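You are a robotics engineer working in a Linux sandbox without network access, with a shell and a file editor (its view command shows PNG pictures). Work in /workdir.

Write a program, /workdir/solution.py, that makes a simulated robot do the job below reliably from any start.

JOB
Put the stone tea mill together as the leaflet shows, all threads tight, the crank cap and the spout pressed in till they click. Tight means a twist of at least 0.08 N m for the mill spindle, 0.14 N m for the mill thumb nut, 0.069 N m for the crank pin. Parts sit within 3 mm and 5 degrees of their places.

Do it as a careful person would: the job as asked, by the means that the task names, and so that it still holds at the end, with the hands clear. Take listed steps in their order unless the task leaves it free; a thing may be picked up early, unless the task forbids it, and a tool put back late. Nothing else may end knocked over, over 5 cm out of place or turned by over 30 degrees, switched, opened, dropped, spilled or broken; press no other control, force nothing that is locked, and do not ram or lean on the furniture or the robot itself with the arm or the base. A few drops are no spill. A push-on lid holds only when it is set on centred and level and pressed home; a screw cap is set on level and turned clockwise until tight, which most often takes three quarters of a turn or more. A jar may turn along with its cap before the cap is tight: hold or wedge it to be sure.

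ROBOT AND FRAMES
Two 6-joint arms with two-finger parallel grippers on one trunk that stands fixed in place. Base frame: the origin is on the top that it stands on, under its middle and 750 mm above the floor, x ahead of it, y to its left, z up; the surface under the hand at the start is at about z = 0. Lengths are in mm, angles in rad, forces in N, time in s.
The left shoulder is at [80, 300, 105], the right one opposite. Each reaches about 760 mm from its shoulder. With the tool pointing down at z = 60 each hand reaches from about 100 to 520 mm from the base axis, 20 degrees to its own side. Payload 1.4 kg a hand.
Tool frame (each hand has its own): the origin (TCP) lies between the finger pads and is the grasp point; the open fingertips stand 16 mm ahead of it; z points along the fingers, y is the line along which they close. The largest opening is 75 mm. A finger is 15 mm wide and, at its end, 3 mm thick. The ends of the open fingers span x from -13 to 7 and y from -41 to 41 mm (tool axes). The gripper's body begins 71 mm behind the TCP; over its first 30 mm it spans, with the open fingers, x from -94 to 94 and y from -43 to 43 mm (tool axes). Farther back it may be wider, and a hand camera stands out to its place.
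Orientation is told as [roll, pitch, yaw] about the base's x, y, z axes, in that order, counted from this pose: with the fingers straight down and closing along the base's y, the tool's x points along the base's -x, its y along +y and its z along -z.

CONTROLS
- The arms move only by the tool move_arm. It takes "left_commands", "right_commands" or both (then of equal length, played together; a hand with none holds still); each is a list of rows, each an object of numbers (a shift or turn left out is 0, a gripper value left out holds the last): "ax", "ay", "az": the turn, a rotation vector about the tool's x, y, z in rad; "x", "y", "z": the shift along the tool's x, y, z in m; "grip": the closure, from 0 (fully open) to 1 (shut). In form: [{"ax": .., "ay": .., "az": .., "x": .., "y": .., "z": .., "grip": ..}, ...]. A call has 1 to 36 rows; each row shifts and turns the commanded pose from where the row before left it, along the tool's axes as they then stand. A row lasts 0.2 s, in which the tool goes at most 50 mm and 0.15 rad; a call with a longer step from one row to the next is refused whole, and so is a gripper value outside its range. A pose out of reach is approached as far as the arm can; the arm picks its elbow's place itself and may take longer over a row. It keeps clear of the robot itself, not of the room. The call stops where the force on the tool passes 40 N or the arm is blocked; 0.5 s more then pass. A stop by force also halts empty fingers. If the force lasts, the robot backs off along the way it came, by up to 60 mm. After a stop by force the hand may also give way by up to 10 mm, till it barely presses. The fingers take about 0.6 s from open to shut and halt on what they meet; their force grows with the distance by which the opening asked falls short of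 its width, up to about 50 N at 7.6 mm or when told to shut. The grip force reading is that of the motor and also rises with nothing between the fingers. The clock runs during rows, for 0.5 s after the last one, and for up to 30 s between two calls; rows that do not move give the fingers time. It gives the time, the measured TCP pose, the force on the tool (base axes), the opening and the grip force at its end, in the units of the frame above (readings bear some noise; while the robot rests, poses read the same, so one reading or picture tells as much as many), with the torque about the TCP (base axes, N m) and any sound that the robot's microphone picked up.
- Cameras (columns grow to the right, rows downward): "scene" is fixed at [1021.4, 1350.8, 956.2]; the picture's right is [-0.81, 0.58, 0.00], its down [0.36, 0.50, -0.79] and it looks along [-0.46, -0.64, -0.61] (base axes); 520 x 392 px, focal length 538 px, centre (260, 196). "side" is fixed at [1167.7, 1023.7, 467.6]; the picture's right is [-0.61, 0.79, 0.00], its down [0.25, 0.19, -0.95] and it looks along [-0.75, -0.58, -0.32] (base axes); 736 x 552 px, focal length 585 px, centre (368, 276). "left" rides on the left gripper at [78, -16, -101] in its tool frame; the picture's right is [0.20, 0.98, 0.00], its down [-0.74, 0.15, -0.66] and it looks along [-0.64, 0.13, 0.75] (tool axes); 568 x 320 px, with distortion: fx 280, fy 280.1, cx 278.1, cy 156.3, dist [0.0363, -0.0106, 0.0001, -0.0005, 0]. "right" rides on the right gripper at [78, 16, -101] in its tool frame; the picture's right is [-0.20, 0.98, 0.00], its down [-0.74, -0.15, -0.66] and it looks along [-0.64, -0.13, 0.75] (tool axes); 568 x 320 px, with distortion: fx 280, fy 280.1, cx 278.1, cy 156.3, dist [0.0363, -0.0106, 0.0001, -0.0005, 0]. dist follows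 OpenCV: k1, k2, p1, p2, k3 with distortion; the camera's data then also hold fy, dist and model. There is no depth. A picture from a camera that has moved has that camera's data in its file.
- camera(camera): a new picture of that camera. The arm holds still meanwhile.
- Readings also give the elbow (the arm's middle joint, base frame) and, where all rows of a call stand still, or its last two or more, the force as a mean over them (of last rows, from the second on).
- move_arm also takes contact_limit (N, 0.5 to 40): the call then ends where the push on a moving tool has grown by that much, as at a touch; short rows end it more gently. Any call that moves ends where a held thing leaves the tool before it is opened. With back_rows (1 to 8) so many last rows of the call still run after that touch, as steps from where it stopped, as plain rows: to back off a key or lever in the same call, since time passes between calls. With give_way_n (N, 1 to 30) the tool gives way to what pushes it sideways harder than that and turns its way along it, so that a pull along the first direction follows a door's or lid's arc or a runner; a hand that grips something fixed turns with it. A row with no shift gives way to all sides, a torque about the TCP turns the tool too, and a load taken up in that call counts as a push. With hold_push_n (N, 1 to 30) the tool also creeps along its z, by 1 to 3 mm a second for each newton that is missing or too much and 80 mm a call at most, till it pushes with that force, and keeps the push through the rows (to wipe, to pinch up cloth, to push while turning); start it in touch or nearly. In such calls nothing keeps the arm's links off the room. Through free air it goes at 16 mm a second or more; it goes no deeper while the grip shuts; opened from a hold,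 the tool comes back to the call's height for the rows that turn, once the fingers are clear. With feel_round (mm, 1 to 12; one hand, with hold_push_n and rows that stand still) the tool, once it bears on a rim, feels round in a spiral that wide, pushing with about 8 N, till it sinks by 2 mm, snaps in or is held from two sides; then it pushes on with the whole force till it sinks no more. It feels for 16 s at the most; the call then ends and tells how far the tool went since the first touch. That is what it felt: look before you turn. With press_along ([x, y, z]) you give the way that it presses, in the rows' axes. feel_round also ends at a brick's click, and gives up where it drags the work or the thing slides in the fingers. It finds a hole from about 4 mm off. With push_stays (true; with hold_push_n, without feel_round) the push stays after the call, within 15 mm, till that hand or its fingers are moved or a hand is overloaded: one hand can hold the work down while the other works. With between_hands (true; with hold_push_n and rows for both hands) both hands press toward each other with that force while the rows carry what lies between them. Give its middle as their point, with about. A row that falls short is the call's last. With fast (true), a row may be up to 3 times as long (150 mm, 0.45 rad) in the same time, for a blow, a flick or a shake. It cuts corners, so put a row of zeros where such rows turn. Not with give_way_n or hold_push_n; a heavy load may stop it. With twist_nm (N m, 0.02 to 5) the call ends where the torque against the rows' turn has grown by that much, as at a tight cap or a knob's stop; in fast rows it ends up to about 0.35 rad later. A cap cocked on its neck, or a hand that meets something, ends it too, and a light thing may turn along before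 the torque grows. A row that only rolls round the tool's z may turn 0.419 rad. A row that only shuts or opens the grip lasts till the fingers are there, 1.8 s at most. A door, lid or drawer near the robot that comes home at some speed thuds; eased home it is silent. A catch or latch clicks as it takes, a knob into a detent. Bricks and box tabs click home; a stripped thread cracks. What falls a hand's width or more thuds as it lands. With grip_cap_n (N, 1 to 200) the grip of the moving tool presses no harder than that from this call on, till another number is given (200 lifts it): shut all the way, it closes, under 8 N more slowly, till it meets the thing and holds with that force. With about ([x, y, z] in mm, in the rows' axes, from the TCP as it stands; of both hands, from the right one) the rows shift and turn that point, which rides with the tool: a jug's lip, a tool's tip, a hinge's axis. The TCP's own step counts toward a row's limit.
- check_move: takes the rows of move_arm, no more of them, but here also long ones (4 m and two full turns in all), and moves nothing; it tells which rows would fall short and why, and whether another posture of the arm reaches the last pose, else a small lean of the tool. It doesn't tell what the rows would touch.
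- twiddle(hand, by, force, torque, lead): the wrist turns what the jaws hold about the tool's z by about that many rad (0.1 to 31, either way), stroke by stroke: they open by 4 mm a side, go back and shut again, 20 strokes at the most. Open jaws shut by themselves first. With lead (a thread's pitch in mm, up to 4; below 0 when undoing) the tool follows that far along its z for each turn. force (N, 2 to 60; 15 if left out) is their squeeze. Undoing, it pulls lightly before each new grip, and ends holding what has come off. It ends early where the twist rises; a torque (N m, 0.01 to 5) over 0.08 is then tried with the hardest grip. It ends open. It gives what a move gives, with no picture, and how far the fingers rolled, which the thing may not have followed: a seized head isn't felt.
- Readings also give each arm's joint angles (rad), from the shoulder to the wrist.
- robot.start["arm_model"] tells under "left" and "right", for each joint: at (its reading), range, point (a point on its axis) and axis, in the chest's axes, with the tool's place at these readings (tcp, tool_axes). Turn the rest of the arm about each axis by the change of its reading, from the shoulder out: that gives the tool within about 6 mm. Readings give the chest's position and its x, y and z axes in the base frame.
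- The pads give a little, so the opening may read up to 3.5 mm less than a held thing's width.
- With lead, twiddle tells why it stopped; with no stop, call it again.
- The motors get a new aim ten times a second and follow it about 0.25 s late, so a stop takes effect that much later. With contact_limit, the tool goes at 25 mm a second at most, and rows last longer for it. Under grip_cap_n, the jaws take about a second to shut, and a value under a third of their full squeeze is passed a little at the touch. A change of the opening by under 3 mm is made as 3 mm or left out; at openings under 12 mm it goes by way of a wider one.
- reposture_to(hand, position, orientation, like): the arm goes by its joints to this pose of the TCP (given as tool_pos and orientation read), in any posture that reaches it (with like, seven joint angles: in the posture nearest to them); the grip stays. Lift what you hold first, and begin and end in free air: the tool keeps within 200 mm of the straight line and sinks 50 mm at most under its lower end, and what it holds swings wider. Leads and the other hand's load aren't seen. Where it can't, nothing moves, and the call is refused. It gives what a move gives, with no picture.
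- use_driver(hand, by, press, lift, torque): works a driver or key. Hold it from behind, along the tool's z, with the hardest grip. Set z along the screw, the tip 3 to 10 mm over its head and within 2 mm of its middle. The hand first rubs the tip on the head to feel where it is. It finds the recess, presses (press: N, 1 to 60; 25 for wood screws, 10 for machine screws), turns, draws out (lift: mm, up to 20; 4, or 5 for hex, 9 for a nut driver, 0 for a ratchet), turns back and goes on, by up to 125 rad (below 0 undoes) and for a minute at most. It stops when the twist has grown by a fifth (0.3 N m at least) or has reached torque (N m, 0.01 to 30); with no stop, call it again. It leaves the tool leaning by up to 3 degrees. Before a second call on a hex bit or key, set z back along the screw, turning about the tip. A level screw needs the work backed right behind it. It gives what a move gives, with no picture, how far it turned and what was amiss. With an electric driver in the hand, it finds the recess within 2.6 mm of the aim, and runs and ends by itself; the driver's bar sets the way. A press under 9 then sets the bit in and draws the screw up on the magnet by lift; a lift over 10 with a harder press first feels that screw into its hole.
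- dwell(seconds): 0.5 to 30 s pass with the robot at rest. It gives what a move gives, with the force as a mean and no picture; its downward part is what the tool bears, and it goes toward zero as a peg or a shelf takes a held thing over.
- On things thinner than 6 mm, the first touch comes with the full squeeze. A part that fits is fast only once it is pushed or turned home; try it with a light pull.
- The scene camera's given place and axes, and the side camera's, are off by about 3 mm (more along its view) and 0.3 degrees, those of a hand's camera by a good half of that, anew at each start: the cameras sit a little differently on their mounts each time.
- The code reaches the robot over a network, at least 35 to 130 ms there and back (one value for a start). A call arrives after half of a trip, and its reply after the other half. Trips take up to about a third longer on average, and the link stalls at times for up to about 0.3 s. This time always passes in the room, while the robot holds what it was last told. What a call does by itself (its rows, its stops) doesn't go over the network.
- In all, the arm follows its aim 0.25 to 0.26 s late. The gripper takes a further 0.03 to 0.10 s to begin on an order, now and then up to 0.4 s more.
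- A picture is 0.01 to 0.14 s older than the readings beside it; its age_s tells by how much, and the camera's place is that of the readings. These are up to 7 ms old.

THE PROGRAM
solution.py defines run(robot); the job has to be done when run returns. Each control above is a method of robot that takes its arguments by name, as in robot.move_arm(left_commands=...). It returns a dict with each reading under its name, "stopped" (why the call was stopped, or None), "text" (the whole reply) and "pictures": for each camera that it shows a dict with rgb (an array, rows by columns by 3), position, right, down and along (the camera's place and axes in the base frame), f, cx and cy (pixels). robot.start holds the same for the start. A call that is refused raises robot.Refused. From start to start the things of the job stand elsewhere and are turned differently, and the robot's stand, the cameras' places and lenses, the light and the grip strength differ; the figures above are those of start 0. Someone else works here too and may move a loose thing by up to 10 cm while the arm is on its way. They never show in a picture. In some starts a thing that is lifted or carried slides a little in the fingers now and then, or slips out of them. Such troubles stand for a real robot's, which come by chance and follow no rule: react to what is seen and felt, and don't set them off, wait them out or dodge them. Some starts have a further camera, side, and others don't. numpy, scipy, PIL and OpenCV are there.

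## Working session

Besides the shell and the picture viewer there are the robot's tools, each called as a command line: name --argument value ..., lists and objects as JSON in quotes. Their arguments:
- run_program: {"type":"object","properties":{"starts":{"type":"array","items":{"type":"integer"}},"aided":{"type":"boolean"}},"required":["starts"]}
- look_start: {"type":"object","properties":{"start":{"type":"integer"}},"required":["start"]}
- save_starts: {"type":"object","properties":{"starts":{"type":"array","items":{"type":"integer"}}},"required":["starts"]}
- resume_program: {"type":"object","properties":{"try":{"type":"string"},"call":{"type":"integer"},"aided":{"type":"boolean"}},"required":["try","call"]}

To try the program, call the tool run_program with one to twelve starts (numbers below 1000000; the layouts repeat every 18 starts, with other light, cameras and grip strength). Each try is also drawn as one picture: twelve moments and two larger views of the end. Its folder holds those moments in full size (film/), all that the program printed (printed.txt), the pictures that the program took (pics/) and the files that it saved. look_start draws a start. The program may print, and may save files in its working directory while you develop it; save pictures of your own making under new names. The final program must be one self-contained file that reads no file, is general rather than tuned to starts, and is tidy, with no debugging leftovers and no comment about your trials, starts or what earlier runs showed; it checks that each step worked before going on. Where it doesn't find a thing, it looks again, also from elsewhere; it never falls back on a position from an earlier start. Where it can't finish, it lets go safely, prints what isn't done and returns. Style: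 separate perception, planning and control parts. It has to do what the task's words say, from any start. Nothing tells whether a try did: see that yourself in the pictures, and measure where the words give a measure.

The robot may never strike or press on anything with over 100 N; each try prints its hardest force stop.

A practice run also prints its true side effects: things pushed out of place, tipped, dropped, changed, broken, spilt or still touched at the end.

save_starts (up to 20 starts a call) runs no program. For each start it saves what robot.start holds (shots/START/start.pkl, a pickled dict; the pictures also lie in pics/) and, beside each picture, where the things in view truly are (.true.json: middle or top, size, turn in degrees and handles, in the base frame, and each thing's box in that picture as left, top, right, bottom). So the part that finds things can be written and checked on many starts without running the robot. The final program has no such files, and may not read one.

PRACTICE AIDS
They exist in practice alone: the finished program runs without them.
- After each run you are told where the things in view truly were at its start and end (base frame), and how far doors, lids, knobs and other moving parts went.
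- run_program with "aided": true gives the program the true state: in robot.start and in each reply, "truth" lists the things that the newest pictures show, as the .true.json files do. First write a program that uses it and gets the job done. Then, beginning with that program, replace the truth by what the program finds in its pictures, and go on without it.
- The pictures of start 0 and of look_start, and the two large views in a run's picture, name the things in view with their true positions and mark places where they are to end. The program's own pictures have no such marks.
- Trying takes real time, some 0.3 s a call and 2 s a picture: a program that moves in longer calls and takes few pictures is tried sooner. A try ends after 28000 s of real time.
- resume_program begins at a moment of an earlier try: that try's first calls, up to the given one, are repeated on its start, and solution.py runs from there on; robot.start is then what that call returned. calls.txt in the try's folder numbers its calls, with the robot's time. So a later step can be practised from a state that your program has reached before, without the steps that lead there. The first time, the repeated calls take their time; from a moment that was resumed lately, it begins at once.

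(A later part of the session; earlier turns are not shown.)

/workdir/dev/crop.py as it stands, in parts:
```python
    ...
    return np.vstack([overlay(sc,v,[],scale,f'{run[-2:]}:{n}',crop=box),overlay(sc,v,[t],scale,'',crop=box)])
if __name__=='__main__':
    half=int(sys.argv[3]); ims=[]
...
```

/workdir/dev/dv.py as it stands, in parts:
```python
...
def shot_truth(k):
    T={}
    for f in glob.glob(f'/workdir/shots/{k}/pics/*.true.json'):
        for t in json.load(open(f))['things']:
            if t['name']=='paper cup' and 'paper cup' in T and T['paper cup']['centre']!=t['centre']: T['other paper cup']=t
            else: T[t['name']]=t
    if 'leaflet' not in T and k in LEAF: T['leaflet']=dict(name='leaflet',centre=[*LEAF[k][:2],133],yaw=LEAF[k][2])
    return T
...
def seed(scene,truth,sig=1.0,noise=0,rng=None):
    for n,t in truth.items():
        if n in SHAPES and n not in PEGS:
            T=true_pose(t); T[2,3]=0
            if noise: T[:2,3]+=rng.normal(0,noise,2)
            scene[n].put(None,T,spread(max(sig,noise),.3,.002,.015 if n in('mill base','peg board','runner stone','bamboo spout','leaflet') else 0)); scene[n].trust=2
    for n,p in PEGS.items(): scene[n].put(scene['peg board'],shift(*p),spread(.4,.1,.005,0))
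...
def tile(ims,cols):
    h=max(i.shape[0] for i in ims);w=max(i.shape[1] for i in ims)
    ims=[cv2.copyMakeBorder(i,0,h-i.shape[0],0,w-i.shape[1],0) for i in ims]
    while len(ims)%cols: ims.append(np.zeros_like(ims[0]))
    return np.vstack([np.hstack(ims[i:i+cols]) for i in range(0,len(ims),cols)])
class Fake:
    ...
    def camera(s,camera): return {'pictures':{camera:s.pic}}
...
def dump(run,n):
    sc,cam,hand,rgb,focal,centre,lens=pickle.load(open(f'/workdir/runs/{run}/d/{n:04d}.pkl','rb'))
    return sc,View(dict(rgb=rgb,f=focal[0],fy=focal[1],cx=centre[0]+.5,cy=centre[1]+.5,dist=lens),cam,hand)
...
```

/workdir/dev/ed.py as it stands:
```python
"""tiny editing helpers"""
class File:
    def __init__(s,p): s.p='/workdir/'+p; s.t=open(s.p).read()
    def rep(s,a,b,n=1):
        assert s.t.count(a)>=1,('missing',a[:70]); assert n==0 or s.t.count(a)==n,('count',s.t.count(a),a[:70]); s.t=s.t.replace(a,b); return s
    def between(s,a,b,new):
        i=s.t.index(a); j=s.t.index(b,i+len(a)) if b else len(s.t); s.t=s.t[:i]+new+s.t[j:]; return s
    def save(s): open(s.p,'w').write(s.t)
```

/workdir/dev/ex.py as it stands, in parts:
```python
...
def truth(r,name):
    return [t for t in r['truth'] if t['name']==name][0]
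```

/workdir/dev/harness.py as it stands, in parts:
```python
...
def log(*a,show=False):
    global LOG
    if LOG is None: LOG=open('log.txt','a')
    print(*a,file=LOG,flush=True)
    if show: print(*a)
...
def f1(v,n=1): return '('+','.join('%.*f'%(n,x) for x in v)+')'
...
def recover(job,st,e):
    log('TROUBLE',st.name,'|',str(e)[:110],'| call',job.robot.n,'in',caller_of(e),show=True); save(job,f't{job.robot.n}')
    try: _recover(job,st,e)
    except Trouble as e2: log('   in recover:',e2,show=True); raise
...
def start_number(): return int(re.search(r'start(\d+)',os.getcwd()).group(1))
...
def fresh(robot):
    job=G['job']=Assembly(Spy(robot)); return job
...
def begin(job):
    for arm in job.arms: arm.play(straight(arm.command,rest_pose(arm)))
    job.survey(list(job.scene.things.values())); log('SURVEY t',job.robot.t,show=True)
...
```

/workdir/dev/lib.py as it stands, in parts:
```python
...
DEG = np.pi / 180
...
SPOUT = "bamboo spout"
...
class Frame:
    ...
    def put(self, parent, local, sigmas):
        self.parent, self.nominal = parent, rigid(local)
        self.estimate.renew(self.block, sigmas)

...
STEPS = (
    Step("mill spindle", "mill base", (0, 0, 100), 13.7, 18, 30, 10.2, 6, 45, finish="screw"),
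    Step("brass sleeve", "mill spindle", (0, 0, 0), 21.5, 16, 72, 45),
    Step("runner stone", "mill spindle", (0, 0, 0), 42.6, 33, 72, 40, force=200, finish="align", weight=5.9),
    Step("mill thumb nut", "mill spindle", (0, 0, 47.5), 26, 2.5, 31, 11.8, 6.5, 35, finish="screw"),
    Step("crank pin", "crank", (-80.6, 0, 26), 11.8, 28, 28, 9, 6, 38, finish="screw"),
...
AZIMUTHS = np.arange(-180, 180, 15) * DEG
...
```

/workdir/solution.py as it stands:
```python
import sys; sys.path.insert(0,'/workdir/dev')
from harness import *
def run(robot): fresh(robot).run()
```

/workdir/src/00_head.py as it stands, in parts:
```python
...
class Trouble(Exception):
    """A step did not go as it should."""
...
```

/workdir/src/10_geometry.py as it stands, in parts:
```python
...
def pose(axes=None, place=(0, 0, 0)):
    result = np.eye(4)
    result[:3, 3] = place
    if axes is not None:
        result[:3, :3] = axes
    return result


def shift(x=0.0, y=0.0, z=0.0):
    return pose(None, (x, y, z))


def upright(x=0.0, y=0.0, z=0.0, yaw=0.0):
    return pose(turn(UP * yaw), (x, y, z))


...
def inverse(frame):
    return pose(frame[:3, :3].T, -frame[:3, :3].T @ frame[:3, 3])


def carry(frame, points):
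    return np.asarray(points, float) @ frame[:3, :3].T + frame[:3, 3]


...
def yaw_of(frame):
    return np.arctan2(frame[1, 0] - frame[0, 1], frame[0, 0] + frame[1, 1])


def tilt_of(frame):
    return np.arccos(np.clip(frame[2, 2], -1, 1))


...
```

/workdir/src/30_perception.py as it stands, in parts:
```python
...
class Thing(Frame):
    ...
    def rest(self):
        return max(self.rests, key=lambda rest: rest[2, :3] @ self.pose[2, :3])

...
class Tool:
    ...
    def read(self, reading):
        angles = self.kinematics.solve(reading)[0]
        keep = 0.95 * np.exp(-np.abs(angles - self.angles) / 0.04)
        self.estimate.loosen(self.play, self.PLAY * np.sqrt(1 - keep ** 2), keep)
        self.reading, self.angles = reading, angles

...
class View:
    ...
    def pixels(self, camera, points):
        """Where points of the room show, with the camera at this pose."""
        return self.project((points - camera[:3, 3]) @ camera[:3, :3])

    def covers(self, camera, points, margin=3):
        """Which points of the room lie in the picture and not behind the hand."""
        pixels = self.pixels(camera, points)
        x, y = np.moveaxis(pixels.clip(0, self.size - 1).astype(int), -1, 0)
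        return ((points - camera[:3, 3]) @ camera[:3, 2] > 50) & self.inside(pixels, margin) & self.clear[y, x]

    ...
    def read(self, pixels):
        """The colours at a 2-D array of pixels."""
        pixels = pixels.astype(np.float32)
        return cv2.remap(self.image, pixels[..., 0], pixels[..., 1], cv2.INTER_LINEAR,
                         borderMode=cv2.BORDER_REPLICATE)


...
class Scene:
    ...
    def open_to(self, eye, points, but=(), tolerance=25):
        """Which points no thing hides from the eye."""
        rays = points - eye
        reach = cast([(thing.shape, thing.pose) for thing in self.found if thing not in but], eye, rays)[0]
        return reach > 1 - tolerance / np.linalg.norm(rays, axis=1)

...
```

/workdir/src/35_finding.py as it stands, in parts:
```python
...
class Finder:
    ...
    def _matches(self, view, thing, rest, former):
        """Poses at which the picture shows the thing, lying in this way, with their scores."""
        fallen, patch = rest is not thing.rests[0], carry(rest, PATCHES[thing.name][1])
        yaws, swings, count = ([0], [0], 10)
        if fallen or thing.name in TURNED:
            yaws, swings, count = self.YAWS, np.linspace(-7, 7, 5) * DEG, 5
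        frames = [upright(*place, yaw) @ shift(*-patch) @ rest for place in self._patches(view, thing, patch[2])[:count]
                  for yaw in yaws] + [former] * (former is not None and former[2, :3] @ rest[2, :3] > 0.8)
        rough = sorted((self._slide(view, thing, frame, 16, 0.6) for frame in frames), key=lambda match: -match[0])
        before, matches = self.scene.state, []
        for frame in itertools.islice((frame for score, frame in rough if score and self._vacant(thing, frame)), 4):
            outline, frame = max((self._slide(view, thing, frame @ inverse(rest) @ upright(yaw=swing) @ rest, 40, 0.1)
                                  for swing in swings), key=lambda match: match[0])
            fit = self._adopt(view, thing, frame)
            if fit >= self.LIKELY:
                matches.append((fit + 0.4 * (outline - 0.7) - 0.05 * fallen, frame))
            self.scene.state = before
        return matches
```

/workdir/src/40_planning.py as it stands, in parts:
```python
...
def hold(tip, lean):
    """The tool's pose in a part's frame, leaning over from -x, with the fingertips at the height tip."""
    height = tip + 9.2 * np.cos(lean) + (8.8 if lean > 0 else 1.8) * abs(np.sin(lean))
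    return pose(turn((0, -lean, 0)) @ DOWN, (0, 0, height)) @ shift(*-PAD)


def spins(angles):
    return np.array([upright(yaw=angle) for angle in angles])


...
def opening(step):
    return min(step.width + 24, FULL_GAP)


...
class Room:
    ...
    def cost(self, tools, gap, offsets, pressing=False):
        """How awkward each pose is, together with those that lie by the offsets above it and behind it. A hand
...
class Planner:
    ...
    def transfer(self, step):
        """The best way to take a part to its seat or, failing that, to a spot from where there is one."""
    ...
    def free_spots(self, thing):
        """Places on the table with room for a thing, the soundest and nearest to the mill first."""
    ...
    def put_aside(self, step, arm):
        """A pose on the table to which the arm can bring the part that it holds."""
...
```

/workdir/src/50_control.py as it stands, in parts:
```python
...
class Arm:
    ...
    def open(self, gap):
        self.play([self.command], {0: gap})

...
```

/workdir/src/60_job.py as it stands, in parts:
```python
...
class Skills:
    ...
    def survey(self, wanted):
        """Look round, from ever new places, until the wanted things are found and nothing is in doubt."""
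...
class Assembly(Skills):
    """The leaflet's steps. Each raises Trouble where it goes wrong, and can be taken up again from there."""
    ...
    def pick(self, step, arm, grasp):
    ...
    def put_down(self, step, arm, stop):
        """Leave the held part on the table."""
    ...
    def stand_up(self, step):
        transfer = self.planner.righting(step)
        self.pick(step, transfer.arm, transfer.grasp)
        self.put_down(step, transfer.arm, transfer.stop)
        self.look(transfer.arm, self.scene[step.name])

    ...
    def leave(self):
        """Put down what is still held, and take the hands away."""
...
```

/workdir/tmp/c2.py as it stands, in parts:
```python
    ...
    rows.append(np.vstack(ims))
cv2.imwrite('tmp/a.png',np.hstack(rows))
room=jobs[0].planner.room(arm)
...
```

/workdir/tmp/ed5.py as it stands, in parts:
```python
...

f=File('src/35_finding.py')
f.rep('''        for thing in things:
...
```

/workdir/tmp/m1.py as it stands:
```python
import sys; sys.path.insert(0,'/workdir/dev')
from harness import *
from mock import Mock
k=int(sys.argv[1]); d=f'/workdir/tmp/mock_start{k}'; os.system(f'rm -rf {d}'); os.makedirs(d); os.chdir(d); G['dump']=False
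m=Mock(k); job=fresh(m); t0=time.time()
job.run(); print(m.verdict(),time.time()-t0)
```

```bash
cd /workdir && python3 - <<'P'
import sys; sys.path.insert(0,'/workdir/dev')
from ed import File
f=File('src/35_finding.py')
f.rep('''        yaws, swings, count = ([0], [0], 10)''','''        yaws, swings, count = [0], [0], 10''')
f.rep('''                  for yaw in yaws] + [former] * (former is not None and former[2, :3] @ rest[2, :3] > 0.8)
''','''                  for yaw in yaws]
        if former is not None and former[2, :3] @ rest[2, :3] > 0.8:
            frames.append(former)
''').save()
P
./build.sh; export OMP_NUM_THREADS=1; (python3 tmp/m1.py 1 > tmp/o0.txt 2>&1 &  python3 tmp/m1.py 4 > tmp/o1.txt 2>&1; wait); tail -n 8 tmp/o0.txt tmp/o1.txt
```

```text
==> tmp/o0.txt <==
The mill is put together.
([], np.float64(-0.1), 682) 164.9738802909851

==> tmp/o1.txt <==
The mill is put together.
([], np.float64(0.1), 724) 214.14166498184204
```

```bash
cd /workdir && cat > dev/fall.py <<'P'
import sys; sys.path.insert(0,'/workdir/dev')
from harness import *
BY={s.name.split()[-1]:s for s in STEPS}
PLAN={1:'+sieve spindle spout',2:'+sieve sleeve hopper',0:'nut spout grip',4:'pin cap',7:'grip spindle',16:'+bowl cap nut',12:'pin sleeve',5:'hopper spout'}
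def tr(job,name):
    t=job.robot.truth.get(name); th=job.scene[name]
    log('TRUTH',name,t and (t['centre'],t.get('size'),t.get('yaw')),'est',f1(carry(th.pose,th.middle)),'tilt %.0f yaw %.0f trust %d'%(tilt_of(th.pose)/DEG,yaw_of(th.pose@inverse(th.rest))/DEG,th.trust),show=True)
def topple(job,st,rng):
    th=job.scene[st.name]; P=job.planner; sp=st.name==SPOUT; rest=th.rests[rng.integers(1,len(th.rests))]
    holds=np.array([upright(yaw=y+sp*np.pi/2)@hold(st.tip,l*DEG) for y in(0,np.pi) for l in(55,45,35,-35,-45)])
    turns=spins([0] if sp else AZIMUTHS); spots=P.free_spots(th)[:40]; best=(np.inf,)
    for spot in spots[rng.permutation(len(spots))[:4]]:
        stops=shift(*spot)@shift(z=25)@spins(AZIMUTHS+rng.uniform(0,.2))@rest
        for arm in job.arms:
            room=P.room(arm,th); a=room.cost(th.pose@turns@holds[:,None],opening(st),P.TAKE); b=room.cost(stops@holds[:,None],opening(st),P.TAKE)+rng.uniform(0,1,len(stops))
            c=a.min(1)+b.min(1); h=c.argmin()
            if c[h]<best[0]: best=(c[h],arm,turns[a[h].argmin()],holds[h],stops[b[h].argmin()])
    if len(best)==1: raise Trouble('cannot topple')
    _,arm,t,h,stop=best
    job.pick(st,arm,t@h); job.put_down(st,arm,stop@inverse(t)); log('toppled',st.name,f1(stop[:3,3]),show=True)
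    th.put(None,shift(*th.pose[:2,3]+rng.normal(0,30,2)),np.zeros(6)); th.trust,job.glances[th]=0,0
def run(robot):
    job=fresh(robot); k=start_number(); rng=np.random.default_rng(k); begin(job)
    for n in PLAN[k].split():
        st=BY[n.lstrip('+')]; th=job.scene[st.name]; G['step']=st; log('=====',n)
        if st.name==SPOUT: st=replace(st,width=65)
        try:
            if n[0]=='+':
                t=job.planner.transfer(st); job.pick(st,t.arm,t.grasp); job.put_down(st,t.arm,job.planner.put_aside(st,t.arm)); log('moved',st.name,show=True); continue
            topple(job,st,rng); save(job,'f'+n)
        except Trouble as e:
            with suppress(Trouble): job.recover(st,e)
            continue
        for a in job.arms: a.failures=[]
        for i in range(4):
            try:
                job.survey([th]); tr(job,st.name)
                if th.lost or not th.fallen: break
                job.stand_up(st)
            except Trouble as e:
                with suppress(Trouble): job.recover(st,e)
    job.leave()
P
cp dev/fall.py solution.py; cat > tmp/m3.py <<'P'
import sys; sys.path.insert(0,'/workdir/dev')
from harness import *
import fall
for k in map(int,sys.argv[1:]):
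    job=Assembly(Fake(k)); sc=job.scene; seed(sc,shot_truth(k)); P=job.planner; rng=np.random.default_rng(k)
    job.finder.stands+=[p[:2] for t in sc.found if not t.parent for p in carry(t.pose,t.outline[t.outline[:,2]<5])]
    job.pick=lambda *a:None; job.put_down=lambda *a:None
    for n in fall.PLAN[k].split():
        st=fall.BY[n.lstrip('+')]
        if n[0]=='+': t=P.transfer(st); print(k,n,t.cost,t.arm.side,(sc[st.name].pose@t.grasp)[:3,2]); continue
        if st.name==SPOUT: st=replace(st,width=65)
        b=sc.state
        try: fall.topple(job,st,rng)
        except Trouble as e: print(k,n,e)
        sc.state=b
P
cd tmp && python3 m3.py 1 2 0 4 7 16 12 5; rm -f log.txt
```

```text
1 +sieve 1.343472851260034 left [-0.08 -0.04 -1.  ]
toppled mill spindle (464.6,171.6,31.8)
toppled bamboo spout (367.7,301.4,36.0)
2 +sieve 0.5538449653210147 right [ 0.24  0.52 -0.82]
toppled brass sleeve (397.1,80.3,35.8)
toppled copper hopper (389.8,-324.0,50.4)
toppled mill thumb nut (185.0,58.2,38.0)
0 spout cannot topple
toppled crank grip (346.7,149.4,36.8)
toppled crank pin (361.7,-69.0,34.8)
toppled crank cap (149.6,94.5,34.8)
toppled crank grip (342.8,117.9,36.8)
toppled mill spindle (355.5,141.9,31.9)
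16 +bowl 0.569462120533569 right [ 0.17  0.55 -0.82]
toppled crank cap (370.8,-395.1,34.8)
toppled mill thumb nut (298.4,-382.2,38.0)
toppled crank pin (408.7,68.9,34.8)
toppled brass sleeve (328.3,220.2,35.8)
toppled copper hopper (246.3,113.2,50.4)
5 spout cannot topple
```

```bash
cd /workdir && sed -i "s/^PLAN=.*/PLAN={1:'+sieve spindle spout',2:'+sieve sleeve hopper',0:'nut grip sleeve',4:'pin cap spindle',7:'grip spout',16:'+bowl cap nut',12:'spout pin',5:'hopper spindle'}/" dev/fall.py && cp dev/fall.py solution.py && cd tmp && python3 m3.py 7 12; rm -f log.txt
```

```text
toppled crank grip (342.8,117.9,36.8)
toppled bamboo spout (330.9,249.0,36.0)
12 spout cannot topple
toppled crank pin (375.9,-359.6,34.8)
```

run_program --starts '[0,1,2,4,5,7,12,16]' --aided true

```text
start 0: the program ran to its end; ended at 1459 s after 583 calls; force stops 0; side effects: none; picture: runs/017_start0/film.png
truly, at the start (base frame, mm): mill base middle [278.0, 500.0, 55.0], turned 89.0 degrees; brass sleeve middle [271.0, 318.0, 30.0], turned 93.0 degrees; runner stone middle [468.0, 688.0, 23.0], turned -112.0 degrees; crank grip middle [339.0, 321.0, 32.0], turned 93.0 degrees; copper hopper middle [117.0, 558.0, 25.0], turned 119.0 degrees; hopper lid middle [203.0, 826.0, 17.0], turned 74.0 degrees; powder bowl middle [517.0, 156.0, 17.0], turned 88.0 degrees; powder sieve middle [415.0, 155.0, 9.0], turned 69.0 degrees; mill spindle middle [275.0, 250.0, 40.0], turned 93.0 degrees; mill thumb nut middle [410.0, 256.0, 18.0], turned 93.0 degrees; crank pin middle [343.0, 253.0, 43.0], turned 93.0 degrees; crank cap middle [407.0, 324.0, 18.0], turned 93.0 degrees; bamboo spout middle [462.0, 421.0, 9.0], turned 103.0 degrees; paper cup middle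 [388.0, -293.0, 73.0], turned 101.0 degrees; peg board middle [341.0, 287.0, 10.0], turned 93.0 degrees; paper cup middle [397.0, -53.0, 73.0], turned 102.0 degrees
truly, at the end (base frame, mm): mill base middle [278.0, 500.0, 55.0], turned 89.0 degrees; brass sleeve middle [157.0, 100.0, 19.0], turned 115.0 degrees; runner stone middle [468.0, 688.0, 23.0], turned -112.0 degrees; crank grip middle [230.0, -114.0, 22.0], turned 0.0 degrees; copper hopper middle [117.0, 558.0, 25.0], turned 119.0 degrees; hopper lid middle [203.0, 826.0, 17.0], turned 74.0 degrees; powder bowl middle [517.0, 156.0, 17.0], turned 88.0 degrees; powder sieve middle [415.0, 155.0, 9.0], turned 69.0 degrees; mill spindle middle [274.0, 249.0, 40.0], turned 94.0 degrees; mill thumb nut middle [173.0, 121.0, 8.0], turned 180.0 degrees; crank pin middle [341.0, 253.0, 43.0], turned 94.0 degrees; crank cap middle [405.0, 325.0, 18.0], turned 93.0 degrees; bamboo spout middle [462.0, 421.0, 9.0], turned 103.0 degrees; paper cup middle [388.0, -293.0, 73.0], turned 101.0 degrees; peg board middle [339.0, 287.0, 10.0], turned 94.0 degrees; paper cup middle [397.0, -53.0, 73.0], turned 102.0 degrees
SURVEY t 48.0
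toppled mill thumb nut (151.3,92.3,38.0)
TRUTH mill thumb nut ([173.0, 121.0, 8.0], [26.0, 26.0, 17.0], 180.0) est (679.2,-874.8,13.0) tilt 90 yaw 87 trust 1
TROUBLE mill thumb nut | no arm can stand the mill thumb nut up | call 98 in stand_up.righting
TRUTH mill thumb nut ([173.0, 121.0, 8.0], [26.0, 26.0, 17.0], 180.0) est (682.4,-877.0,13.0) tilt 90 yaw 94 trust 1
TROUBLE mill thumb nut | no arm can stand the mill thumb nut up | call 163 in stand_up.righting
TRUTH mill thumb nut ([173.0, 121.0, 8.0], [26.0, 26.0, 17.0], 180.0) est (641.4,-543.1,13.0) tilt 90 yaw -95 trust 1
TROUBLE mill thumb nut | no arm can stand the mill thumb nut up | call 219 in stand_up.righting
TRUTH mill thumb nut ([173.0, 121.0, 8.0], [26.0, 26.0, 17.0], 180.0) est (166.3,123.3,8.5) tilt 0 yaw 0 trust 2
toppled crank grip (208.5,85.4,36.8)
TRUTH crank grip ([228.0, 95.0, 12.0], [24.0, 24.0, 44.0], 132.0) est (225.8,96.4,11.8) tilt 90 yaw 41 trust 2
TRUTH crank grip ([230.0, -114.0, 22.0], [24.0, 24.0, 44.0], 0.0) est (227.1,-113.8,21.8) tilt 0 yaw -75 trust 2
toppled brass sleeve (143.8,83.6,35.8)
TRUTH brass sleeve ([157.0, 100.0, 19.0], [22.0, 22.0, 40.0], 115.0) est (654.8,-596.2,10.8) tilt 90 yaw -90 trust 1
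TROUBLE brass sleeve | no arm can stand the brass sleeve up | call 414 in stand_up.righting
TRUTH brass sleeve ([157.0, 100.0, 19.0], [22.0, 22.0, 40.0], 115.0) est (660.2,-679.7,10.8) tilt 90 yaw -88 trust 1
TROUBLE brass sleeve | no arm can stand the brass sleeve up | call 462 in stand_up.righting
TRUTH brass sleeve ([157.0, 100.0, 19.0], [22.0, 22.0, 40.0], 115.0) est (679.8,-513.0,10.8) tilt 90 yaw 171 trust 1
TROUBLE brass sleeve | the brass sleeve isn't where it was | call 518 in stand_up.pick.reach_for.look
TRUTH brass sleeve ([157.0, 100.0, 19.0], [22.0, 22.0, 40.0], 115.0) est (320.7,-939.7,10.8) tilt 90 yaw -90 trust 1
TROUBLE brass sleeve | no arm can stand the brass sleeve up | call 580 in stand_up.righting

start 1: the program ran to its end; ended at 354 s after 171 calls; force stops 0; side effects: none; picture: runs/017_start1/film.png
truly, at the start (base frame, mm): mill base middle [315.0, -73.0, 55.0], turned -93.0 degrees; brass sleeve middle [320.0, 112.0, 30.0], turned -89.0 degrees; runner stone middle [229.0, -313.0, 23.0], turned 96.0 degrees; crank grip middle [252.0, 111.0, 32.0], turned -89.0 degrees; copper hopper middle [506.0, -213.0, 25.0], turned -112.0 degrees; hopper lid middle [441.0, -339.0, 17.0], turned -107.0 degrees; powder bowl middle [75.0, 122.0, 17.0], turned -107.0 degrees; powder sieve middle [169.0, 262.0, 9.0], turned -106.0 degrees; mill spindle middle [319.0, 180.0, 40.0], turned -89.0 degrees; mill thumb nut middle [183.0, 177.0, 18.0], turned -89.0 degrees; crank pin middle [251.0, 179.0, 43.0], turned -89.0 degrees; crank cap middle [184.0, 109.0, 18.0], turned -89.0 degrees; bamboo spout middle [178.0, -129.0, 9.0], turned -115.0 degrees; peg board middle [251.0, 145.0, 10.0], turned -89.0 degrees; paper cup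 middle [203.0, 453.0, 73.0], turned -78.0 degrees; leaflet middle [665.0, -126.0, 133.0], turned -89.0 degrees
truly, at the end (base frame, mm): mill base middle [315.0, -73.0, 55.0], turned -93.0 degrees; brass sleeve middle [320.0, 112.0, 30.0], turned -89.0 degrees; runner stone middle [229.0, -313.0, 23.0], turned 96.0 degrees; crank grip middle [252.0, 111.0, 32.0], turned -89.0 degrees; copper hopper middle [506.0, -213.0, 25.0], turned -112.0 degrees; hopper lid middle [441.0, -339.0, 17.0], turned -107.0 degrees; powder bowl middle [75.0, 122.0, 17.0], turned -107.0 degrees; powder sieve middle [157.0, -11.0, 9.0], turned 149.0 degrees; mill spindle middle [266.0, 333.0, 7.0], turned -55.0 degrees; mill thumb nut middle [183.0, 177.0, 18.0], turned -89.0 degrees; crank pin middle [251.0, 179.0, 43.0], turned -89.0 degrees; crank cap middle [184.0, 109.0, 18.0], turned -89.0 degrees; bamboo spout middle [178.0, -129.0, 9.0], turned -115.0 degrees; paper cup middle [203.0, 453.0, 73.0], turned -78.0 degrees; paper cup middle [212.0, 692.0, 73.0], turned -80.0 degrees; peg board middle [252.0, 145.0, 10.0], turned -89.0 degrees
SURVEY t 47.8
moved powder sieve
toppled mill spindle (319.5,361.7,31.9)
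TRUTH mill spindle ([266.0, 333.0, 7.0], [14.0, 14.0, 59.0], -55.0) est (308.7,-232.9,6.9) tilt 90 yaw -90 trust 1
TROUBLE mill spindle | no arm can stand the mill spindle up | call 96 in stand_up.righting
TRUTH mill spindle ([266.0, 333.0, 7.0], [14.0, 14.0, 59.0], -55.0) est (310.9,51.2,24.3) tilt 90 yaw 174 trust 1
TROUBLE mill spindle | no arm can stand the mill spindle up | call 132 in stand_up.righting
TRUTH mill spindle ([266.0, 333.0, 7.0], [14.0, 14.0, 59.0], -55.0) est (241.9,-10.8,24.2) tilt 90 yaw -93 trust 2
TROUBLE mill spindle | no arm can stand the mill spindle up | call 161 in stand_up.righting
TRUTH mill spindle ([266.0, 333.0, 7.0], [14.0, 14.0, 59.0], -55.0) est (241.9,-10.8,24.2) tilt 90 yaw -93 trust 2
TROUBLE mill spindle | no arm can stand the mill spindle up | call 162 in stand_up.righting
TROUBLE bamboo spout | the bamboo spout isn't where it was | call 166 in pick.reach_for.look

start 2: the program ran to its end; ended at 884 s after 381 calls; force stops 0; side effects: none; picture: runs/017_start2/film.png
truly, at the start (base frame, mm): mill base middle [257.0, -131.0, 55.0], turned -89.0 degrees; brass sleeve middle [262.0, 50.0, 30.0], turned -93.0 degrees; runner stone middle [170.0, -370.0, 23.0], turned 89.0 degrees; crank grip middle [194.0, 54.0, 32.0], turned -93.0 degrees; copper hopper middle [357.0, -342.0, 25.0], turned -74.0 degrees; hopper lid middle [352.0, -463.0, 17.0], turned -58.0 degrees; powder bowl middle [21.0, 138.0, 17.0], turned -127.0 degrees; powder sieve middle [182.0, 249.0, 9.0], turned -115.0 degrees; mill spindle middle [266.0, 118.0, 40.0], turned -93.0 degrees; mill thumb nut middle [130.0, 125.0, 18.0], turned -93.0 degrees; crank pin middle [198.0, 122.0, 43.0], turned -93.0 degrees; crank cap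 middle [127.0, 57.0, 18.0], turned -93.0 degrees; bamboo spout middle [58.0, -122.0, 9.0], turned -112.0 degrees; paper cup middle [153.0, 403.0, 73.0], turned -78.0 degrees; leaflet middle [578.0, -85.0, 133.0], turned -90.0 degrees; peg board middle [196.0, 88.0, 10.0], turned -93.0 degrees
truly, at the end (base frame, mm): mill base middle [257.0, -131.0, 55.0], turned -89.0 degrees; brass sleeve middle [442.0, 239.0, 11.0], turned 145.0 degrees; runner stone middle [170.0, -370.0, 23.0], turned 89.0 degrees; crank grip middle [195.0, 54.0, 32.0], turned -93.0 degrees; copper hopper middle [457.0, -243.0, 25.0], turned -132.0 degrees; hopper lid middle [352.0, -463.0, 17.0], turned -58.0 degrees; powder bowl middle [21.0, 138.0, 17.0], turned -127.0 degrees; powder sieve middle [257.0, 200.0, 9.0], turned -116.0 degrees; mill spindle middle [266.0, 118.0, 40.0], turned -93.0 degrees; mill thumb nut middle [130.0, 125.0, 18.0], turned -93.0 degrees; crank pin middle [198.0, 122.0, 43.0], turned -93.0 degrees; crank cap middle [127.0, 57.0, 18.0], turned -93.0 degrees; bamboo spout middle [58.0, -122.0, 9.0], turned -112.0 degrees; paper cup middle [153.0, 403.0, 73.0], turned -78.0 degrees; paper cup middle [162.0, 642.0, 73.0], turned -80.0 degrees
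SURVEY t 190.5
TROUBLE powder sieve | the right arm stopped in row 9 (right hand): the held thing left the tool; the commanded pose is now the measu | call 94 in put_down.travel
toppled brass sleeve (446.1,256.5,35.8)
TRUTH brass sleeve ([442.0, 239.0, 11.0], [22.0, 22.0, 40.0], 145.0) est (210.5,796.1,10.8) tilt 90 yaw 93 trust 1
TROUBLE brass sleeve | no arm can stand the brass sleeve up | call 175 in stand_up.righting
TRUTH brass sleeve ([442.0, 239.0, 11.0], [22.0, 22.0, 40.0], 145.0) est (222.2,773.9,10.8) tilt 90 yaw 92 trust 1
TROUBLE brass sleeve | no arm can stand the brass sleeve up | call 218 in stand_up.righting
TRUTH brass sleeve ([442.0, 239.0, 11.0], [22.0, 22.0, 40.0], 145.0) est (234.4,241.2,10.8) tilt 90 yaw -79 trust 0
toppled copper hopper (459.0,-172.6,50.4)
TRUTH copper hopper ([437.0, -179.0, 29.0], [60.0, 60.0, 50.0], -100.0) est (433.0,-179.9,28.9) tilt 82 yaw -162 trust 1
TROUBLE copper hopper | the right arm stopped in row 8 (right hand): the held thing left the tool; the commanded pose is now the measu | call 362 in stand_up.put_down.travel
TRUTH copper hopper ([457.0, -243.0, 25.0], [60.0, 60.0, 50.0], -132.0) est (449.4,-268.0,106.7) tilt 57 yaw -147 trust 2
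TROUBLE copper hopper | the copper hopper has slipped | call 367 in stand_up.pick.reach_for.look
TRUTH copper hopper ([457.0, -243.0, 25.0], [60.0, 60.0, 50.0], -132.0) est (412.2,-254.7,177.7) tilt 57 yaw -147 trust 2
TROUBLE copper hopper | the copper hopper has slipped | call 372 in stand_up.pick.reach_for.look
TRUTH copper hopper ([457.0, -243.0, 25.0], [60.0, 60.0, 50.0], -132.0) est (375.9,-240.8,250.4) tilt 57 yaw -146 trust 2
TROUBLE copper hopper | no arm can stand the copper hopper up | call 374 in stand_up.righting

start 4: the program ran to its end; ended at 2184 s after 831 calls; force stops 0; side effects: none; picture: runs/017_start4/film.png
truly, at the start (base frame, mm): mill base middle [278.0, 576.0, 55.0], turned 89.0 degrees; brass sleeve middle [277.0, 404.0, 30.0], turned 89.0 degrees; runner stone middle [379.0, 850.0, 23.0], turned -106.0 degrees; crank grip middle [345.0, 403.0, 32.0], turned 89.0 degrees; copper hopper middle [136.0, 787.0, 25.0], turned 53.0 degrees; hopper lid middle [147.0, 906.0, 17.0], turned 101.0 degrees; powder bowl middle [447.0, 238.0, 17.0], turned 116.0 degrees; powder sieve middle [335.0, 254.0, 9.0], turned 89.0 degrees; mill spindle middle [275.0, 336.0, 40.0], turned 89.0 degrees; mill thumb nut middle [411.0, 334.0, 18.0], turned 89.0 degrees; crank pin middle [343.0, 335.0, 43.0], turned 89.0 degrees; crank cap middle [413.0, 402.0, 18.0], turned 89.0 degrees; bamboo spout middle [444.0, 541.0, 9.0], turned 110.0 degrees; paper cup middle [388.0, -192.0, 73.0], turned 100.0 degrees; peg board middle [344.0, 369.0, 10.0], turned 89.0 degrees; paper cup middle [397.0, 47.0, 73.0], turned 102.0 degrees
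truly, at the end (base frame, mm): mill base middle [278.0, 576.0, 55.0], turned 89.0 degrees; brass sleeve middle [276.0, 405.0, 30.0], turned 89.0 degrees; runner stone middle [379.0, 850.0, 23.0], turned -106.0 degrees; crank grip middle [344.0, 403.0, 32.0], turned 89.0 degrees; copper hopper middle [136.0, 787.0, 25.0], turned 53.0 degrees; hopper lid middle [147.0, 906.0, 17.0], turned 101.0 degrees; powder bowl middle [447.0, 238.0, 17.0], turned 116.0 degrees; powder sieve middle [335.0, 254.0, 9.0], turned 89.0 degrees; mill spindle middle [195.0, -163.0, 7.0], turned -133.0 degrees; mill thumb nut middle [411.0, 334.0, 18.0], turned 89.0 degrees; crank pin middle [243.0, 31.0, 7.0], turned -139.0 degrees; crank cap middle [148.0, -4.0, 10.0], turned -106.0 degrees; bamboo spout middle [444.0, 541.0, 9.0], turned 110.0 degrees; peg board middle [344.0, 369.0, 10.0], turned 89.0 degrees; paper cup middle [388.0, -192.0, 73.0], turned 100.0 degrees; paper cup middle [397.0, 47.0, 73.0], turned 102.0 degrees
8)
TRUTH crank pin ([241.0, 33.0, 7.0], [18.0, 17.0, 65.0], -139.0) est (694.9,956.9,7.6) tilt 94 yaw 83 trust 1
TROUBLE crank pin | no arm can stand the crank pin up | call 111 in stand_up.righting
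TRUTH crank pin ([241.0, 33.0, 7.0], [18.0, 17.0, 65.0], -139.0) est (694.9,956.7,7.6) tilt 94 yaw 83 trust 1
TROUBLE crank pin | no arm can stand the crank pin up | call 166 in stand_up.righting
TRUTH crank pin ([241.0, 33.0, 7.0], [18.0, 17.0, 65.0], -139.0) est (695.3,957.2,7.6) tilt 94 yaw 83 trust 1
TROUBLE crank pin | no arm can stand the crank pin up | call 229 in stand_up.righting
TRUTH crank pin ([241.0, 33.0, 7.0], [18.0, 17.0, 65.0], -139.0) est (695.5,957.3,7.6) tilt 94 yaw 83 trust 1
TROUBLE crank pin | no arm can stand the crank pin up | call 301 in stand_up.righting
toppled crank cap (149.6,-10.5,34.8)
TRUTH crank cap ([148.0, -4.0, 10.0], [20.0, 20.0, 16.0], -106.0) est (273.3,1006.3,9.8) tilt 90 yaw 80 trust 1
TROUBLE crank cap | no arm can stand the crank cap up | call 396 in stand_up.righting
TRUTH crank cap ([148.0, -4.0, 10.0], [20.0, 20.0, 16.0], -106.0) est (273.2,1006.3,9.8) tilt 90 yaw 80 trust 1
TROUBLE crank cap | no arm can stand the crank cap up | call 456 in stand_up.righting
TRUTH crank cap ([148.0, -4.0, 10.0], [20.0, 20.0, 16.0], -106.0) est (273.2,1006.3,9.8) tilt 90 yaw 80 trust 1
TROUBLE crank cap | no arm can stand the crank cap up | call 510 in stand_up.righting
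TRUTH crank cap ([148.0, -4.0, 10.0], [20.0, 20.0, 16.0], -106.0) est (689.0,-1026.1,9.8) tilt 90 yaw 68 trust 1
TROUBLE crank cap | no arm can stand the crank cap up | call 580 in stand_up.righting
toppled mill spindle (246.5,-200.4,31.8)
TRUTH mill spindle ([195.0, -163.0, 7.0], [14.0, 14.0, 59.0], -133.0) est (293.3,734.4,24.3) tilt 90 yaw 91 trust 2
TROUBLE mill spindle | the mill spindle isn't where it was | call 656 in stand_up.pick.reach_for.look
TRUTH mill spindle ([195.0, -163.0, 7.0], [14.0, 14.0, 59.0], -133.0) est (696.7,1014.4,6.8) tilt 90 yaw 88 trust 1
TROUBLE mill spindle | no arm can stand the mill spindle up | call 720 in stand_up.righting
TRUTH mill spindle ([195.0, -163.0, 7.0], [14.0, 14.0, 59.0], -133.0) est (696.6,1014.4,6.8) tilt 90 yaw 88 trust 1
TROUBLE mill spindle | no arm can stand the mill spindle up | call 776 in stand_up.righting
TRUTH mill spindle ([195.0, -163.0, 7.0], [14.0, 14.0, 59.0], -133.0) est (696.6,1014.4,6.8) tilt 90 yaw 88 trust 1
TROUBLE mill spindle | no arm can stand the mill spindle up | call 828 in stand_up.righting

start 5: the program ran to its end; ended at 631 s after 263 calls; force stops 0; side effects: none; picture: runs/017_start5/film.png
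truly, at the start (base frame, mm): mill base middle [281.0, 568.0, 55.0], turned 94.0 degrees; brass sleeve middle [270.0, 389.0, 30.0], turned 90.0 degrees; runner stone middle [375.0, 833.0, 23.0], turned -112.0 degrees; crank grip middle [338.0, 389.0, 32.0], turned 90.0 degrees; copper hopper middle [102.0, 700.0, 25.0], turned 117.0 degrees; hopper lid middle [193.0, 828.0, 17.0], turned 102.0 degrees; powder bowl middle [402.0, 239.0, 17.0], turned 110.0 degrees; powder sieve middle [316.0, 202.0, 9.0], turned 82.0 degrees; mill spindle middle [270.0, 321.0, 40.0], turned 90.0 degrees; mill thumb nut middle [406.0, 321.0, 18.0], turned 90.0 degrees; crank pin middle [338.0, 321.0, 43.0], turned 90.0 degrees; crank cap middle [406.0, 389.0, 18.0], turned 90.0 degrees; bamboo spout middle [470.0, 546.0, 9.0], turned 76.0 degrees; paper cup middle [388.0, -192.0, 73.0], turned 100.0 degrees; peg board middle [338.0, 355.0, 10.0], turned 90.0 degrees; paper cup middle [397.0, 47.0, 73.0], turned 102.0 degrees
truly, at the end (base frame, mm): mill base middle [281.0, 568.0, 55.0], turned 94.0 degrees; brass sleeve middle [270.0, 389.0, 30.0], turned 90.0 degrees; runner stone middle [375.0, 833.0, 23.0], turned -112.0 degrees; crank grip middle [338.0, 389.0, 32.0], turned 90.0 degrees; copper hopper middle [221.0, 60.0, 29.0], turned -75.0 degrees; hopper lid middle [193.0, 828.0, 17.0], turned 102.0 degrees; powder bowl middle [402.0, 239.0, 17.0], turned 110.0 degrees; powder sieve middle [316.0, 202.0, 9.0], turned 82.0 degrees; mill spindle middle [223.0, -191.0, 7.0], turned -136.0 degrees; mill thumb nut middle [406.0, 321.0, 18.0], turned 90.0 degrees; crank pin middle [338.0, 321.0, 43.0], turned 90.0 degrees; crank cap middle [406.0, 389.0, 18.0], turned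 90.0 degrees; bamboo spout middle [470.0, 546.0, 9.0], turned 76.0 degrees; peg board middle [338.0, 355.0, 10.0], turned 90.0 degrees; paper cup middle [388.0, -192.0, 73.0], turned 100.0 degrees; paper cup middle [397.0, 47.0, 73.0], turned 102.0 degrees
SURVEY t 75.3
toppled copper hopper (246.3,78.2,50.4)
TRUTH copper hopper ([221.0, 60.0, 29.0], [60.0, 60.0, 50.0], -75.0) est (214.6,58.1,28.9) tilt 82 yaw -149 trust 0
toppled mill spindle (281.2,-200.7,31.8)
TRUTH mill spindle ([223.0, -191.0, 7.0], [14.0, 14.0, 59.0], -136.0) est (287.4,725.2,6.9) tilt 90 yaw -89 trust 2
TROUBLE mill spindle | the fingers missed the mill spindle | call 150 in stand_up.pick
TRUTH mill spindle ([223.0, -191.0, 7.0], [14.0, 14.0, 59.0], -136.0) est (280.4,958.0,6.9) tilt 90 yaw 92 trust 1
TROUBLE mill spindle | no arm can stand the mill spindle up | call 206 in stand_up.righting
TRUTH mill spindle ([223.0, -191.0, 7.0], [14.0, 14.0, 59.0], -136.0) est (284.7,763.2,6.8) tilt 90 yaw 94 trust 2
TROUBLE mill spindle | the mill spindle isn't where it was | call 236 in stand_up.pick.reach_for.look
TRUTH mill spindle ([223.0, -191.0, 7.0], [14.0, 14.0, 59.0], -136.0) est (281.1,760.5,6.9) tilt 90 yaw 94 trust 2
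TROUBLE mill spindle | the mill spindle isn't where it was | call 260 in stand_up.pick.reach_for.look

start 7: the program ran to its end; ended at 746 s after 305 calls; force stops 0; side effects: none; picture: runs/017_start7/film.png
truly, at the start (base frame, mm): mill base middle [299.0, -403.0, 55.0], turned -93.0 degrees; brass sleeve middle [330.0, -189.0, 30.0], turned -90.0 degrees; runner stone middle [246.0, -647.0, 23.0], turned 88.0 degrees; crank grip middle [262.0, -189.0, 32.0], turned -90.0 degrees; copper hopper middle [503.0, -525.0, 25.0], turned -76.0 degrees; hopper lid middle [445.0, -619.0, 17.0], turned -124.0 degrees; powder bowl middle [199.0, -43.0, 17.0], turned -92.0 degrees; powder sieve middle [281.0, -29.0, 9.0], turned -95.0 degrees; mill spindle middle [330.0, -121.0, 40.0], turned -90.0 degrees; mill thumb nut middle [194.0, -121.0, 18.0], turned -90.0 degrees; crank pin middle [262.0, -121.0, 43.0], turned -90.0 degrees; crank cap middle [194.0, -189.0, 18.0], turned -90.0 degrees; bamboo spout middle [152.0, -475.0, 9.0], turned -64.0 degrees; paper cup middle [212.0, 392.0, 73.0], turned -80.0 degrees; peg board middle [262.0, -155.0, 10.0], turned -90.0 degrees; paper cup middle [203.0, 153.0, 73.0], turned -78.0 degrees
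truly, at the end (base frame, mm): mill base middle [379.0, -446.0, 55.0], turned -95.0 degrees; brass sleeve middle [330.0, -188.0, 30.0], turned -90.0 degrees; runner stone middle [246.0, -647.0, 23.0], turned 88.0 degrees; crank grip middle [427.0, -182.0, 12.0], turned 23.0 degrees; copper hopper middle [503.0, -525.0, 25.0], turned -76.0 degrees; hopper lid middle [445.0, -619.0, 17.0], turned -124.0 degrees; powder bowl middle [199.0, -43.0, 17.0], turned -92.0 degrees; powder sieve middle [281.0, -29.0, 9.0], turned -95.0 degrees; mill spindle middle [330.0, -120.0, 40.0], turned -90.0 degrees; mill thumb nut middle [194.0, -120.0, 18.0], turned -90.0 degrees; crank pin middle [262.0, -120.0, 43.0], turned -90.0 degrees; crank cap middle [194.0, -188.0, 18.0], turned -90.0 degrees; bamboo spout middle [362.0, 196.0, 9.0], turned 171.0 degrees; paper cup middle [212.0, 392.0, 73.0], turned -80.0 degrees; paper cup middle [203.0, 153.0, 73.0], turned -78.0 degrees; peg board middle [262.0, -154.0, 10.0], turned -90.0 degrees
SURVEY t 68.0
toppled crank grip (443.4,-200.3,36.8)
TRUTH crank grip ([427.0, -182.0, 12.0], [24.0, 24.0, 44.0], 23.0) est (170.7,-1065.4,11.8) tilt 90 yaw -104 trust 1
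TROUBLE crank grip | no arm can stand the crank grip up | call 105 in stand_up.righting
TRUTH crank grip ([427.0, -182.0, 12.0], [24.0, 24.0, 44.0], 23.0) est (242.5,-1070.6,11.8) tilt 90 yaw -97 trust 1
TROUBLE crank grip | no arm can stand the crank grip up | call 158 in stand_up.righting
TRUTH crank grip ([427.0, -182.0, 12.0], [24.0, 24.0, 44.0], 23.0) est (242.5,-1070.8,11.8) tilt 90 yaw -97 trust 1
TROUBLE crank grip | no arm can stand the crank grip up | call 207 in stand_up.righting
TRUTH crank grip ([427.0, -182.0, 12.0], [24.0, 24.0, 44.0], 23.0) est (242.5,-1070.9,11.8) tilt 90 yaw -97 trust 1
TROUBLE crank grip | no arm can stand the crank grip up | call 267 in stand_up.righting
toppled bamboo spout (367.0,178.8,36.0)
TRUTH bamboo spout ([362.0, 196.0, 9.0], [65.0, 22.0, 18.0], 171.0) est (365.8,199.0,11.0) tilt 90 yaw -11 trust 2
TROUBLE bamboo spout | the bamboo spout isn't where it was | call 297 in stand_up.pick.reach_for.look
TRUTH bamboo spout ([362.0, 196.0, 9.0], [65.0, 22.0, 18.0], 171.0) est (366.0,198.1,9.0) tilt 0 yaw 171 trust 2

start 12: the program ran to its end; ended at 174 s after 72 calls; force stops 0; side effects: none; picture: runs/017_start12/film.png
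truly, at the start (base frame, mm): mill base middle [316.0, -195.0, 55.0], turned -89.0 degrees; brass sleeve middle [312.0, -4.0, 30.0], turned -85.0 degrees; runner stone middle [190.0, -455.0, 23.0], turned 104.0 degrees; crank grip middle [244.0, -9.0, 32.0], turned -85.0 degrees; copper hopper middle [477.0, -362.0, 25.0], turned -96.0 degrees; hopper lid middle [456.0, -455.0, 17.0], turned -118.0 degrees; powder bowl middle [202.0, 197.0, 17.0], turned -107.0 degrees; powder sieve middle [282.0, 155.0, 9.0], turned -90.0 degrees; mill spindle middle [307.0, 64.0, 40.0], turned -85.0 degrees; mill thumb nut middle [171.0, 53.0, 18.0], turned -85.0 degrees; crank pin middle [239.0, 58.0, 43.0], turned -85.0 degrees; crank cap middle [177.0, -15.0, 18.0], turned -85.0 degrees; bamboo spout middle [168.0, -165.0, 9.0], turned -121.0 degrees; paper cup middle [203.0, 353.0, 73.0], turned -78.0 degrees; leaflet middle [693.0, -190.0, 133.0], turned -90.0 degrees; peg board middle [242.0, 24.0, 10.0], turned -85.0 degrees
truly, at the end (base frame, mm): mill base middle [316.0, -195.0, 55.0], turned -89.0 degrees; runner stone middle [190.0, -455.0, 23.0], turned 104.0 degrees; crank grip middle [244.0, -9.0, 32.0], turned -85.0 degrees; copper hopper middle [477.0, -362.0, 25.0], turned -96.0 degrees; hopper lid middle [456.0, -455.0, 17.0], turned -118.0 degrees; powder bowl middle [202.0, 197.0, 17.0], turned -107.0 degrees; powder sieve middle [282.0, 155.0, 9.0], turned -90.0 degrees; mill spindle middle [307.0, 64.0, 40.0], turned -85.0 degrees; mill thumb nut middle [171.0, 53.0, 18.0], turned -85.0 degrees; crank pin middle [239.0, 58.0, 43.0], turned -85.0 degrees; crank cap middle [177.0, -15.0, 18.0], turned -85.0 degrees; bamboo spout middle [168.0, -165.0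, 9.0], turned -121.0 degrees; paper cup middle [203.0, 353.0, 73.0], turned -78.0 degrees
SURVEY t 159.1
TROUBLE bamboo spout | cannot topple | call 65 in 
TROUBLE crank pin | the crank pin isn't where it was | call 69 in pick.reach_for.look

start 16: the program ran to its end; ended at 483 s after 228 calls; force stops 0; side effects: none; picture: runs/017_start16/film.png
truly, at the start (base frame, mm): mill base middle [302.0, -102.0, 55.0], turned -88.0 degrees; brass sleeve middle [311.0, 91.0, 30.0], turned -92.0 degrees; runner stone middle [212.0, -350.0, 23.0], turned 115.0 degrees; crank grip middle [243.0, 94.0, 32.0], turned -92.0 degrees; copper hopper middle [459.0, -272.0, 25.0], turned -109.0 degrees; hopper lid middle [440.0, -404.0, 17.0], turned -99.0 degrees; powder bowl middle [179.0, 241.0, 17.0], turned -92.0 degrees; powder sieve middle [274.0, 302.0, 9.0], turned -72.0 degrees; mill spindle middle [313.0, 159.0, 40.0], turned -92.0 degrees; mill thumb nut middle [177.0, 164.0, 18.0], turned -92.0 degrees; crank pin middle [245.0, 162.0, 43.0], turned -92.0 degrees; crank cap middle [175.0, 96.0, 18.0], turned -92.0 degrees; bamboo spout middle [136.0, -53.0, 9.0], turned -112.0 degrees; peg board middle [244.0, 128.0, 10.0], turned -92.0 degrees; paper cup middle [203.0, 453.0, 73.0], turned -78.0 degrees; leaflet middle [697.0, -141.0, 133.0], turned -92.0 degrees
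truly, at the end (base frame, mm): mill base middle [302.0, -102.0, 55.0], turned -88.0 degrees; brass sleeve middle [311.0, 92.0, 30.0], turned -92.0 degrees; runner stone middle [212.0, -350.0, 23.0], turned 115.0 degrees; crank grip middle [243.0, 94.0, 32.0], turned -92.0 degrees; copper hopper middle [459.0, -272.0, 25.0], turned -109.0 degrees; hopper lid middle [440.0, -404.0, 17.0], turned -99.0 degrees; powder bowl middle [179.0, 241.0, 17.0], turned -92.0 degrees; powder sieve middle [274.0, 302.0, 9.0], turned -72.0 degrees; mill spindle middle [314.0, 160.0, 40.0], turned -92.0 degrees; mill thumb nut middle [324.0, -312.0, 8.0], turned 40.0 degrees; crank pin middle [246.0, 162.0, 43.0], turned -92.0 degrees; crank cap middle [381.0, 140.0, 8.0], turned -129.0 degrees; bamboo spout middle [136.0, -53.0, 9.0], turned -112.0 degrees; paper cup middle [203.0, 453.0, 73.0], turned -78.0 degrees; paper cup middle [212.0, 692.0, 73.0], turned -80.0 degrees; peg board middle [245.0, 128.0, 10.0], turned -92.0 degrees
SURVEY t 114.1
TROUBLE powder bowl | the right arm has no clear way | call 49 in pick.reach_for.travel
toppled crank cap (400.3,267.3,34.8)
TRUTH crank cap ([393.0, 276.0, 10.0], [20.0, 20.0, 16.0], 19.0) est (394.3,278.3,9.8) tilt 90 yaw 34 trust 2
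TROUBLE crank cap | the crank cap isn't where it was | call 82 in stand_up.pick.reach_for.look
TRUTH crank cap ([393.0, 276.0, 10.0], [20.0, 20.0, 16.0], 19.0) est (392.7,279.7,9.8) tilt 90 yaw 97 trust 2
TRUTH crank cap ([381.0, 140.0, 8.0], [20.0, 20.0, 16.0], -129.0) est (384.8,141.6,7.6) tilt 0 yaw -30 trust 2
toppled mill thumb nut (301.7,-290.2,38.0)
TRUTH mill thumb nut ([324.0, -312.0, 8.0], [26.0, 26.0, 17.0], 40.0) est (282.4,792.1,13.0) tilt 90 yaw 101 trust 1
TROUBLE mill thumb nut | no arm can stand the mill thumb nut up | call 183 in stand_up.righting
TRUTH mill thumb nut ([324.0, -312.0, 8.0], [26.0, 26.0, 17.0], 40.0) est (328.9,-311.8,8.5) tilt 0 yaw 0 trust 1
```

```bash
cd /workdir && cat > tmp/l1.py <<'P'
import sys; sys.path.insert(0,'/workdir/dev')
from dv import *
# (start, name, centre, first call, last call)
CASES=[]
for s in (0,1,2,4,5,7,16):
    L=open(f'runs/017_start{s}/log.txt').read().split('\n'); call=0; prev=None
    for l in L:
        m=re.match(r'\s*(\d+) ',l)
        if m: call=int(m.group(1))
        if l.startswith('toppled'): prev=call
        m=re.match(r'TRUTH (.*) \(\[(.*?)\]',l)
        if m and prev: CASES.append((s,m.group(1),np.array(eval(m.group(2))),prev,call)); prev=None
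if __name__=='__main__':
    rows=[]
    for s,name,c,a,b in CASES:
        ims=[]
        for n in range(a,b+1):
            if not os.path.exists(f'runs/017_start{s}/d/{n:04d}.pkl'): continue
            sc,v=dump(f'017_start{s}',n); C=v.camera.pose
            if not v.covers(C,c[None],15)[0] or not sc.open_to(C[:3,3],c[None],[sc[name]])[0]: continue
            d=np.linalg.norm(C[:3,3]-c); u=v.pixels(C,c); r=int(45*v.focal[0]/d)
            im=cv2.getRectSubPix(v.rgb[:,:,::-1].copy(),(2*r,2*r),tuple(map(float,u))); im=cv2.resize(im,(130,130),interpolation=cv2.INTER_CUBIC)
            cv2.putText(im,f'{s}/{n} {d:.0f}',(2,12),0,.4,(0,255,255),1); ims.append((d,im))
        ims=[im for d,im in sorted(ims,key=lambda x:x[0])[:6]]; print(s,name,c,a,b,len(ims))
        rows+=ims+[np.zeros((130,130,3),np.uint8)]*(6-len(ims))
    cv2.imwrite('tmp/a.png',tile(rows,12))
P
python3 tmp/l1.py
```

```text
0 mill thumb nut [173. 121.   8.] 37 98 3
0 crank grip [228.  95.  12.] 305 323 3
0 brass sleeve [157. 100.  19.] 362 414 2
1 mill spindle [266. 333.   7.] 55 96 4
2 brass sleeve [442. 239.  11.] 119 175 3
2 copper hopper [ 437. -179.   29.] 287 347 6
4 crank pin [241.  33.   7.] 49 111 4
4 crank cap [148.  -4.  10.] 324 396 3
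4 mill spindle [ 195. -163.    7.] 601 653 2
5 copper hopper [221.  60.  29.] 49 102 6
5 mill spindle [ 223. -191.    7.] 122 142 3
7 crank grip [ 427. -182.   12.] 46 105 6
7 bamboo spout [362. 196.   9.] 291 294 1
16 crank cap [393. 276.  10.] 71 77 2
16 mill thumb nut [ 324. -312.    8.] 129 183 5
```

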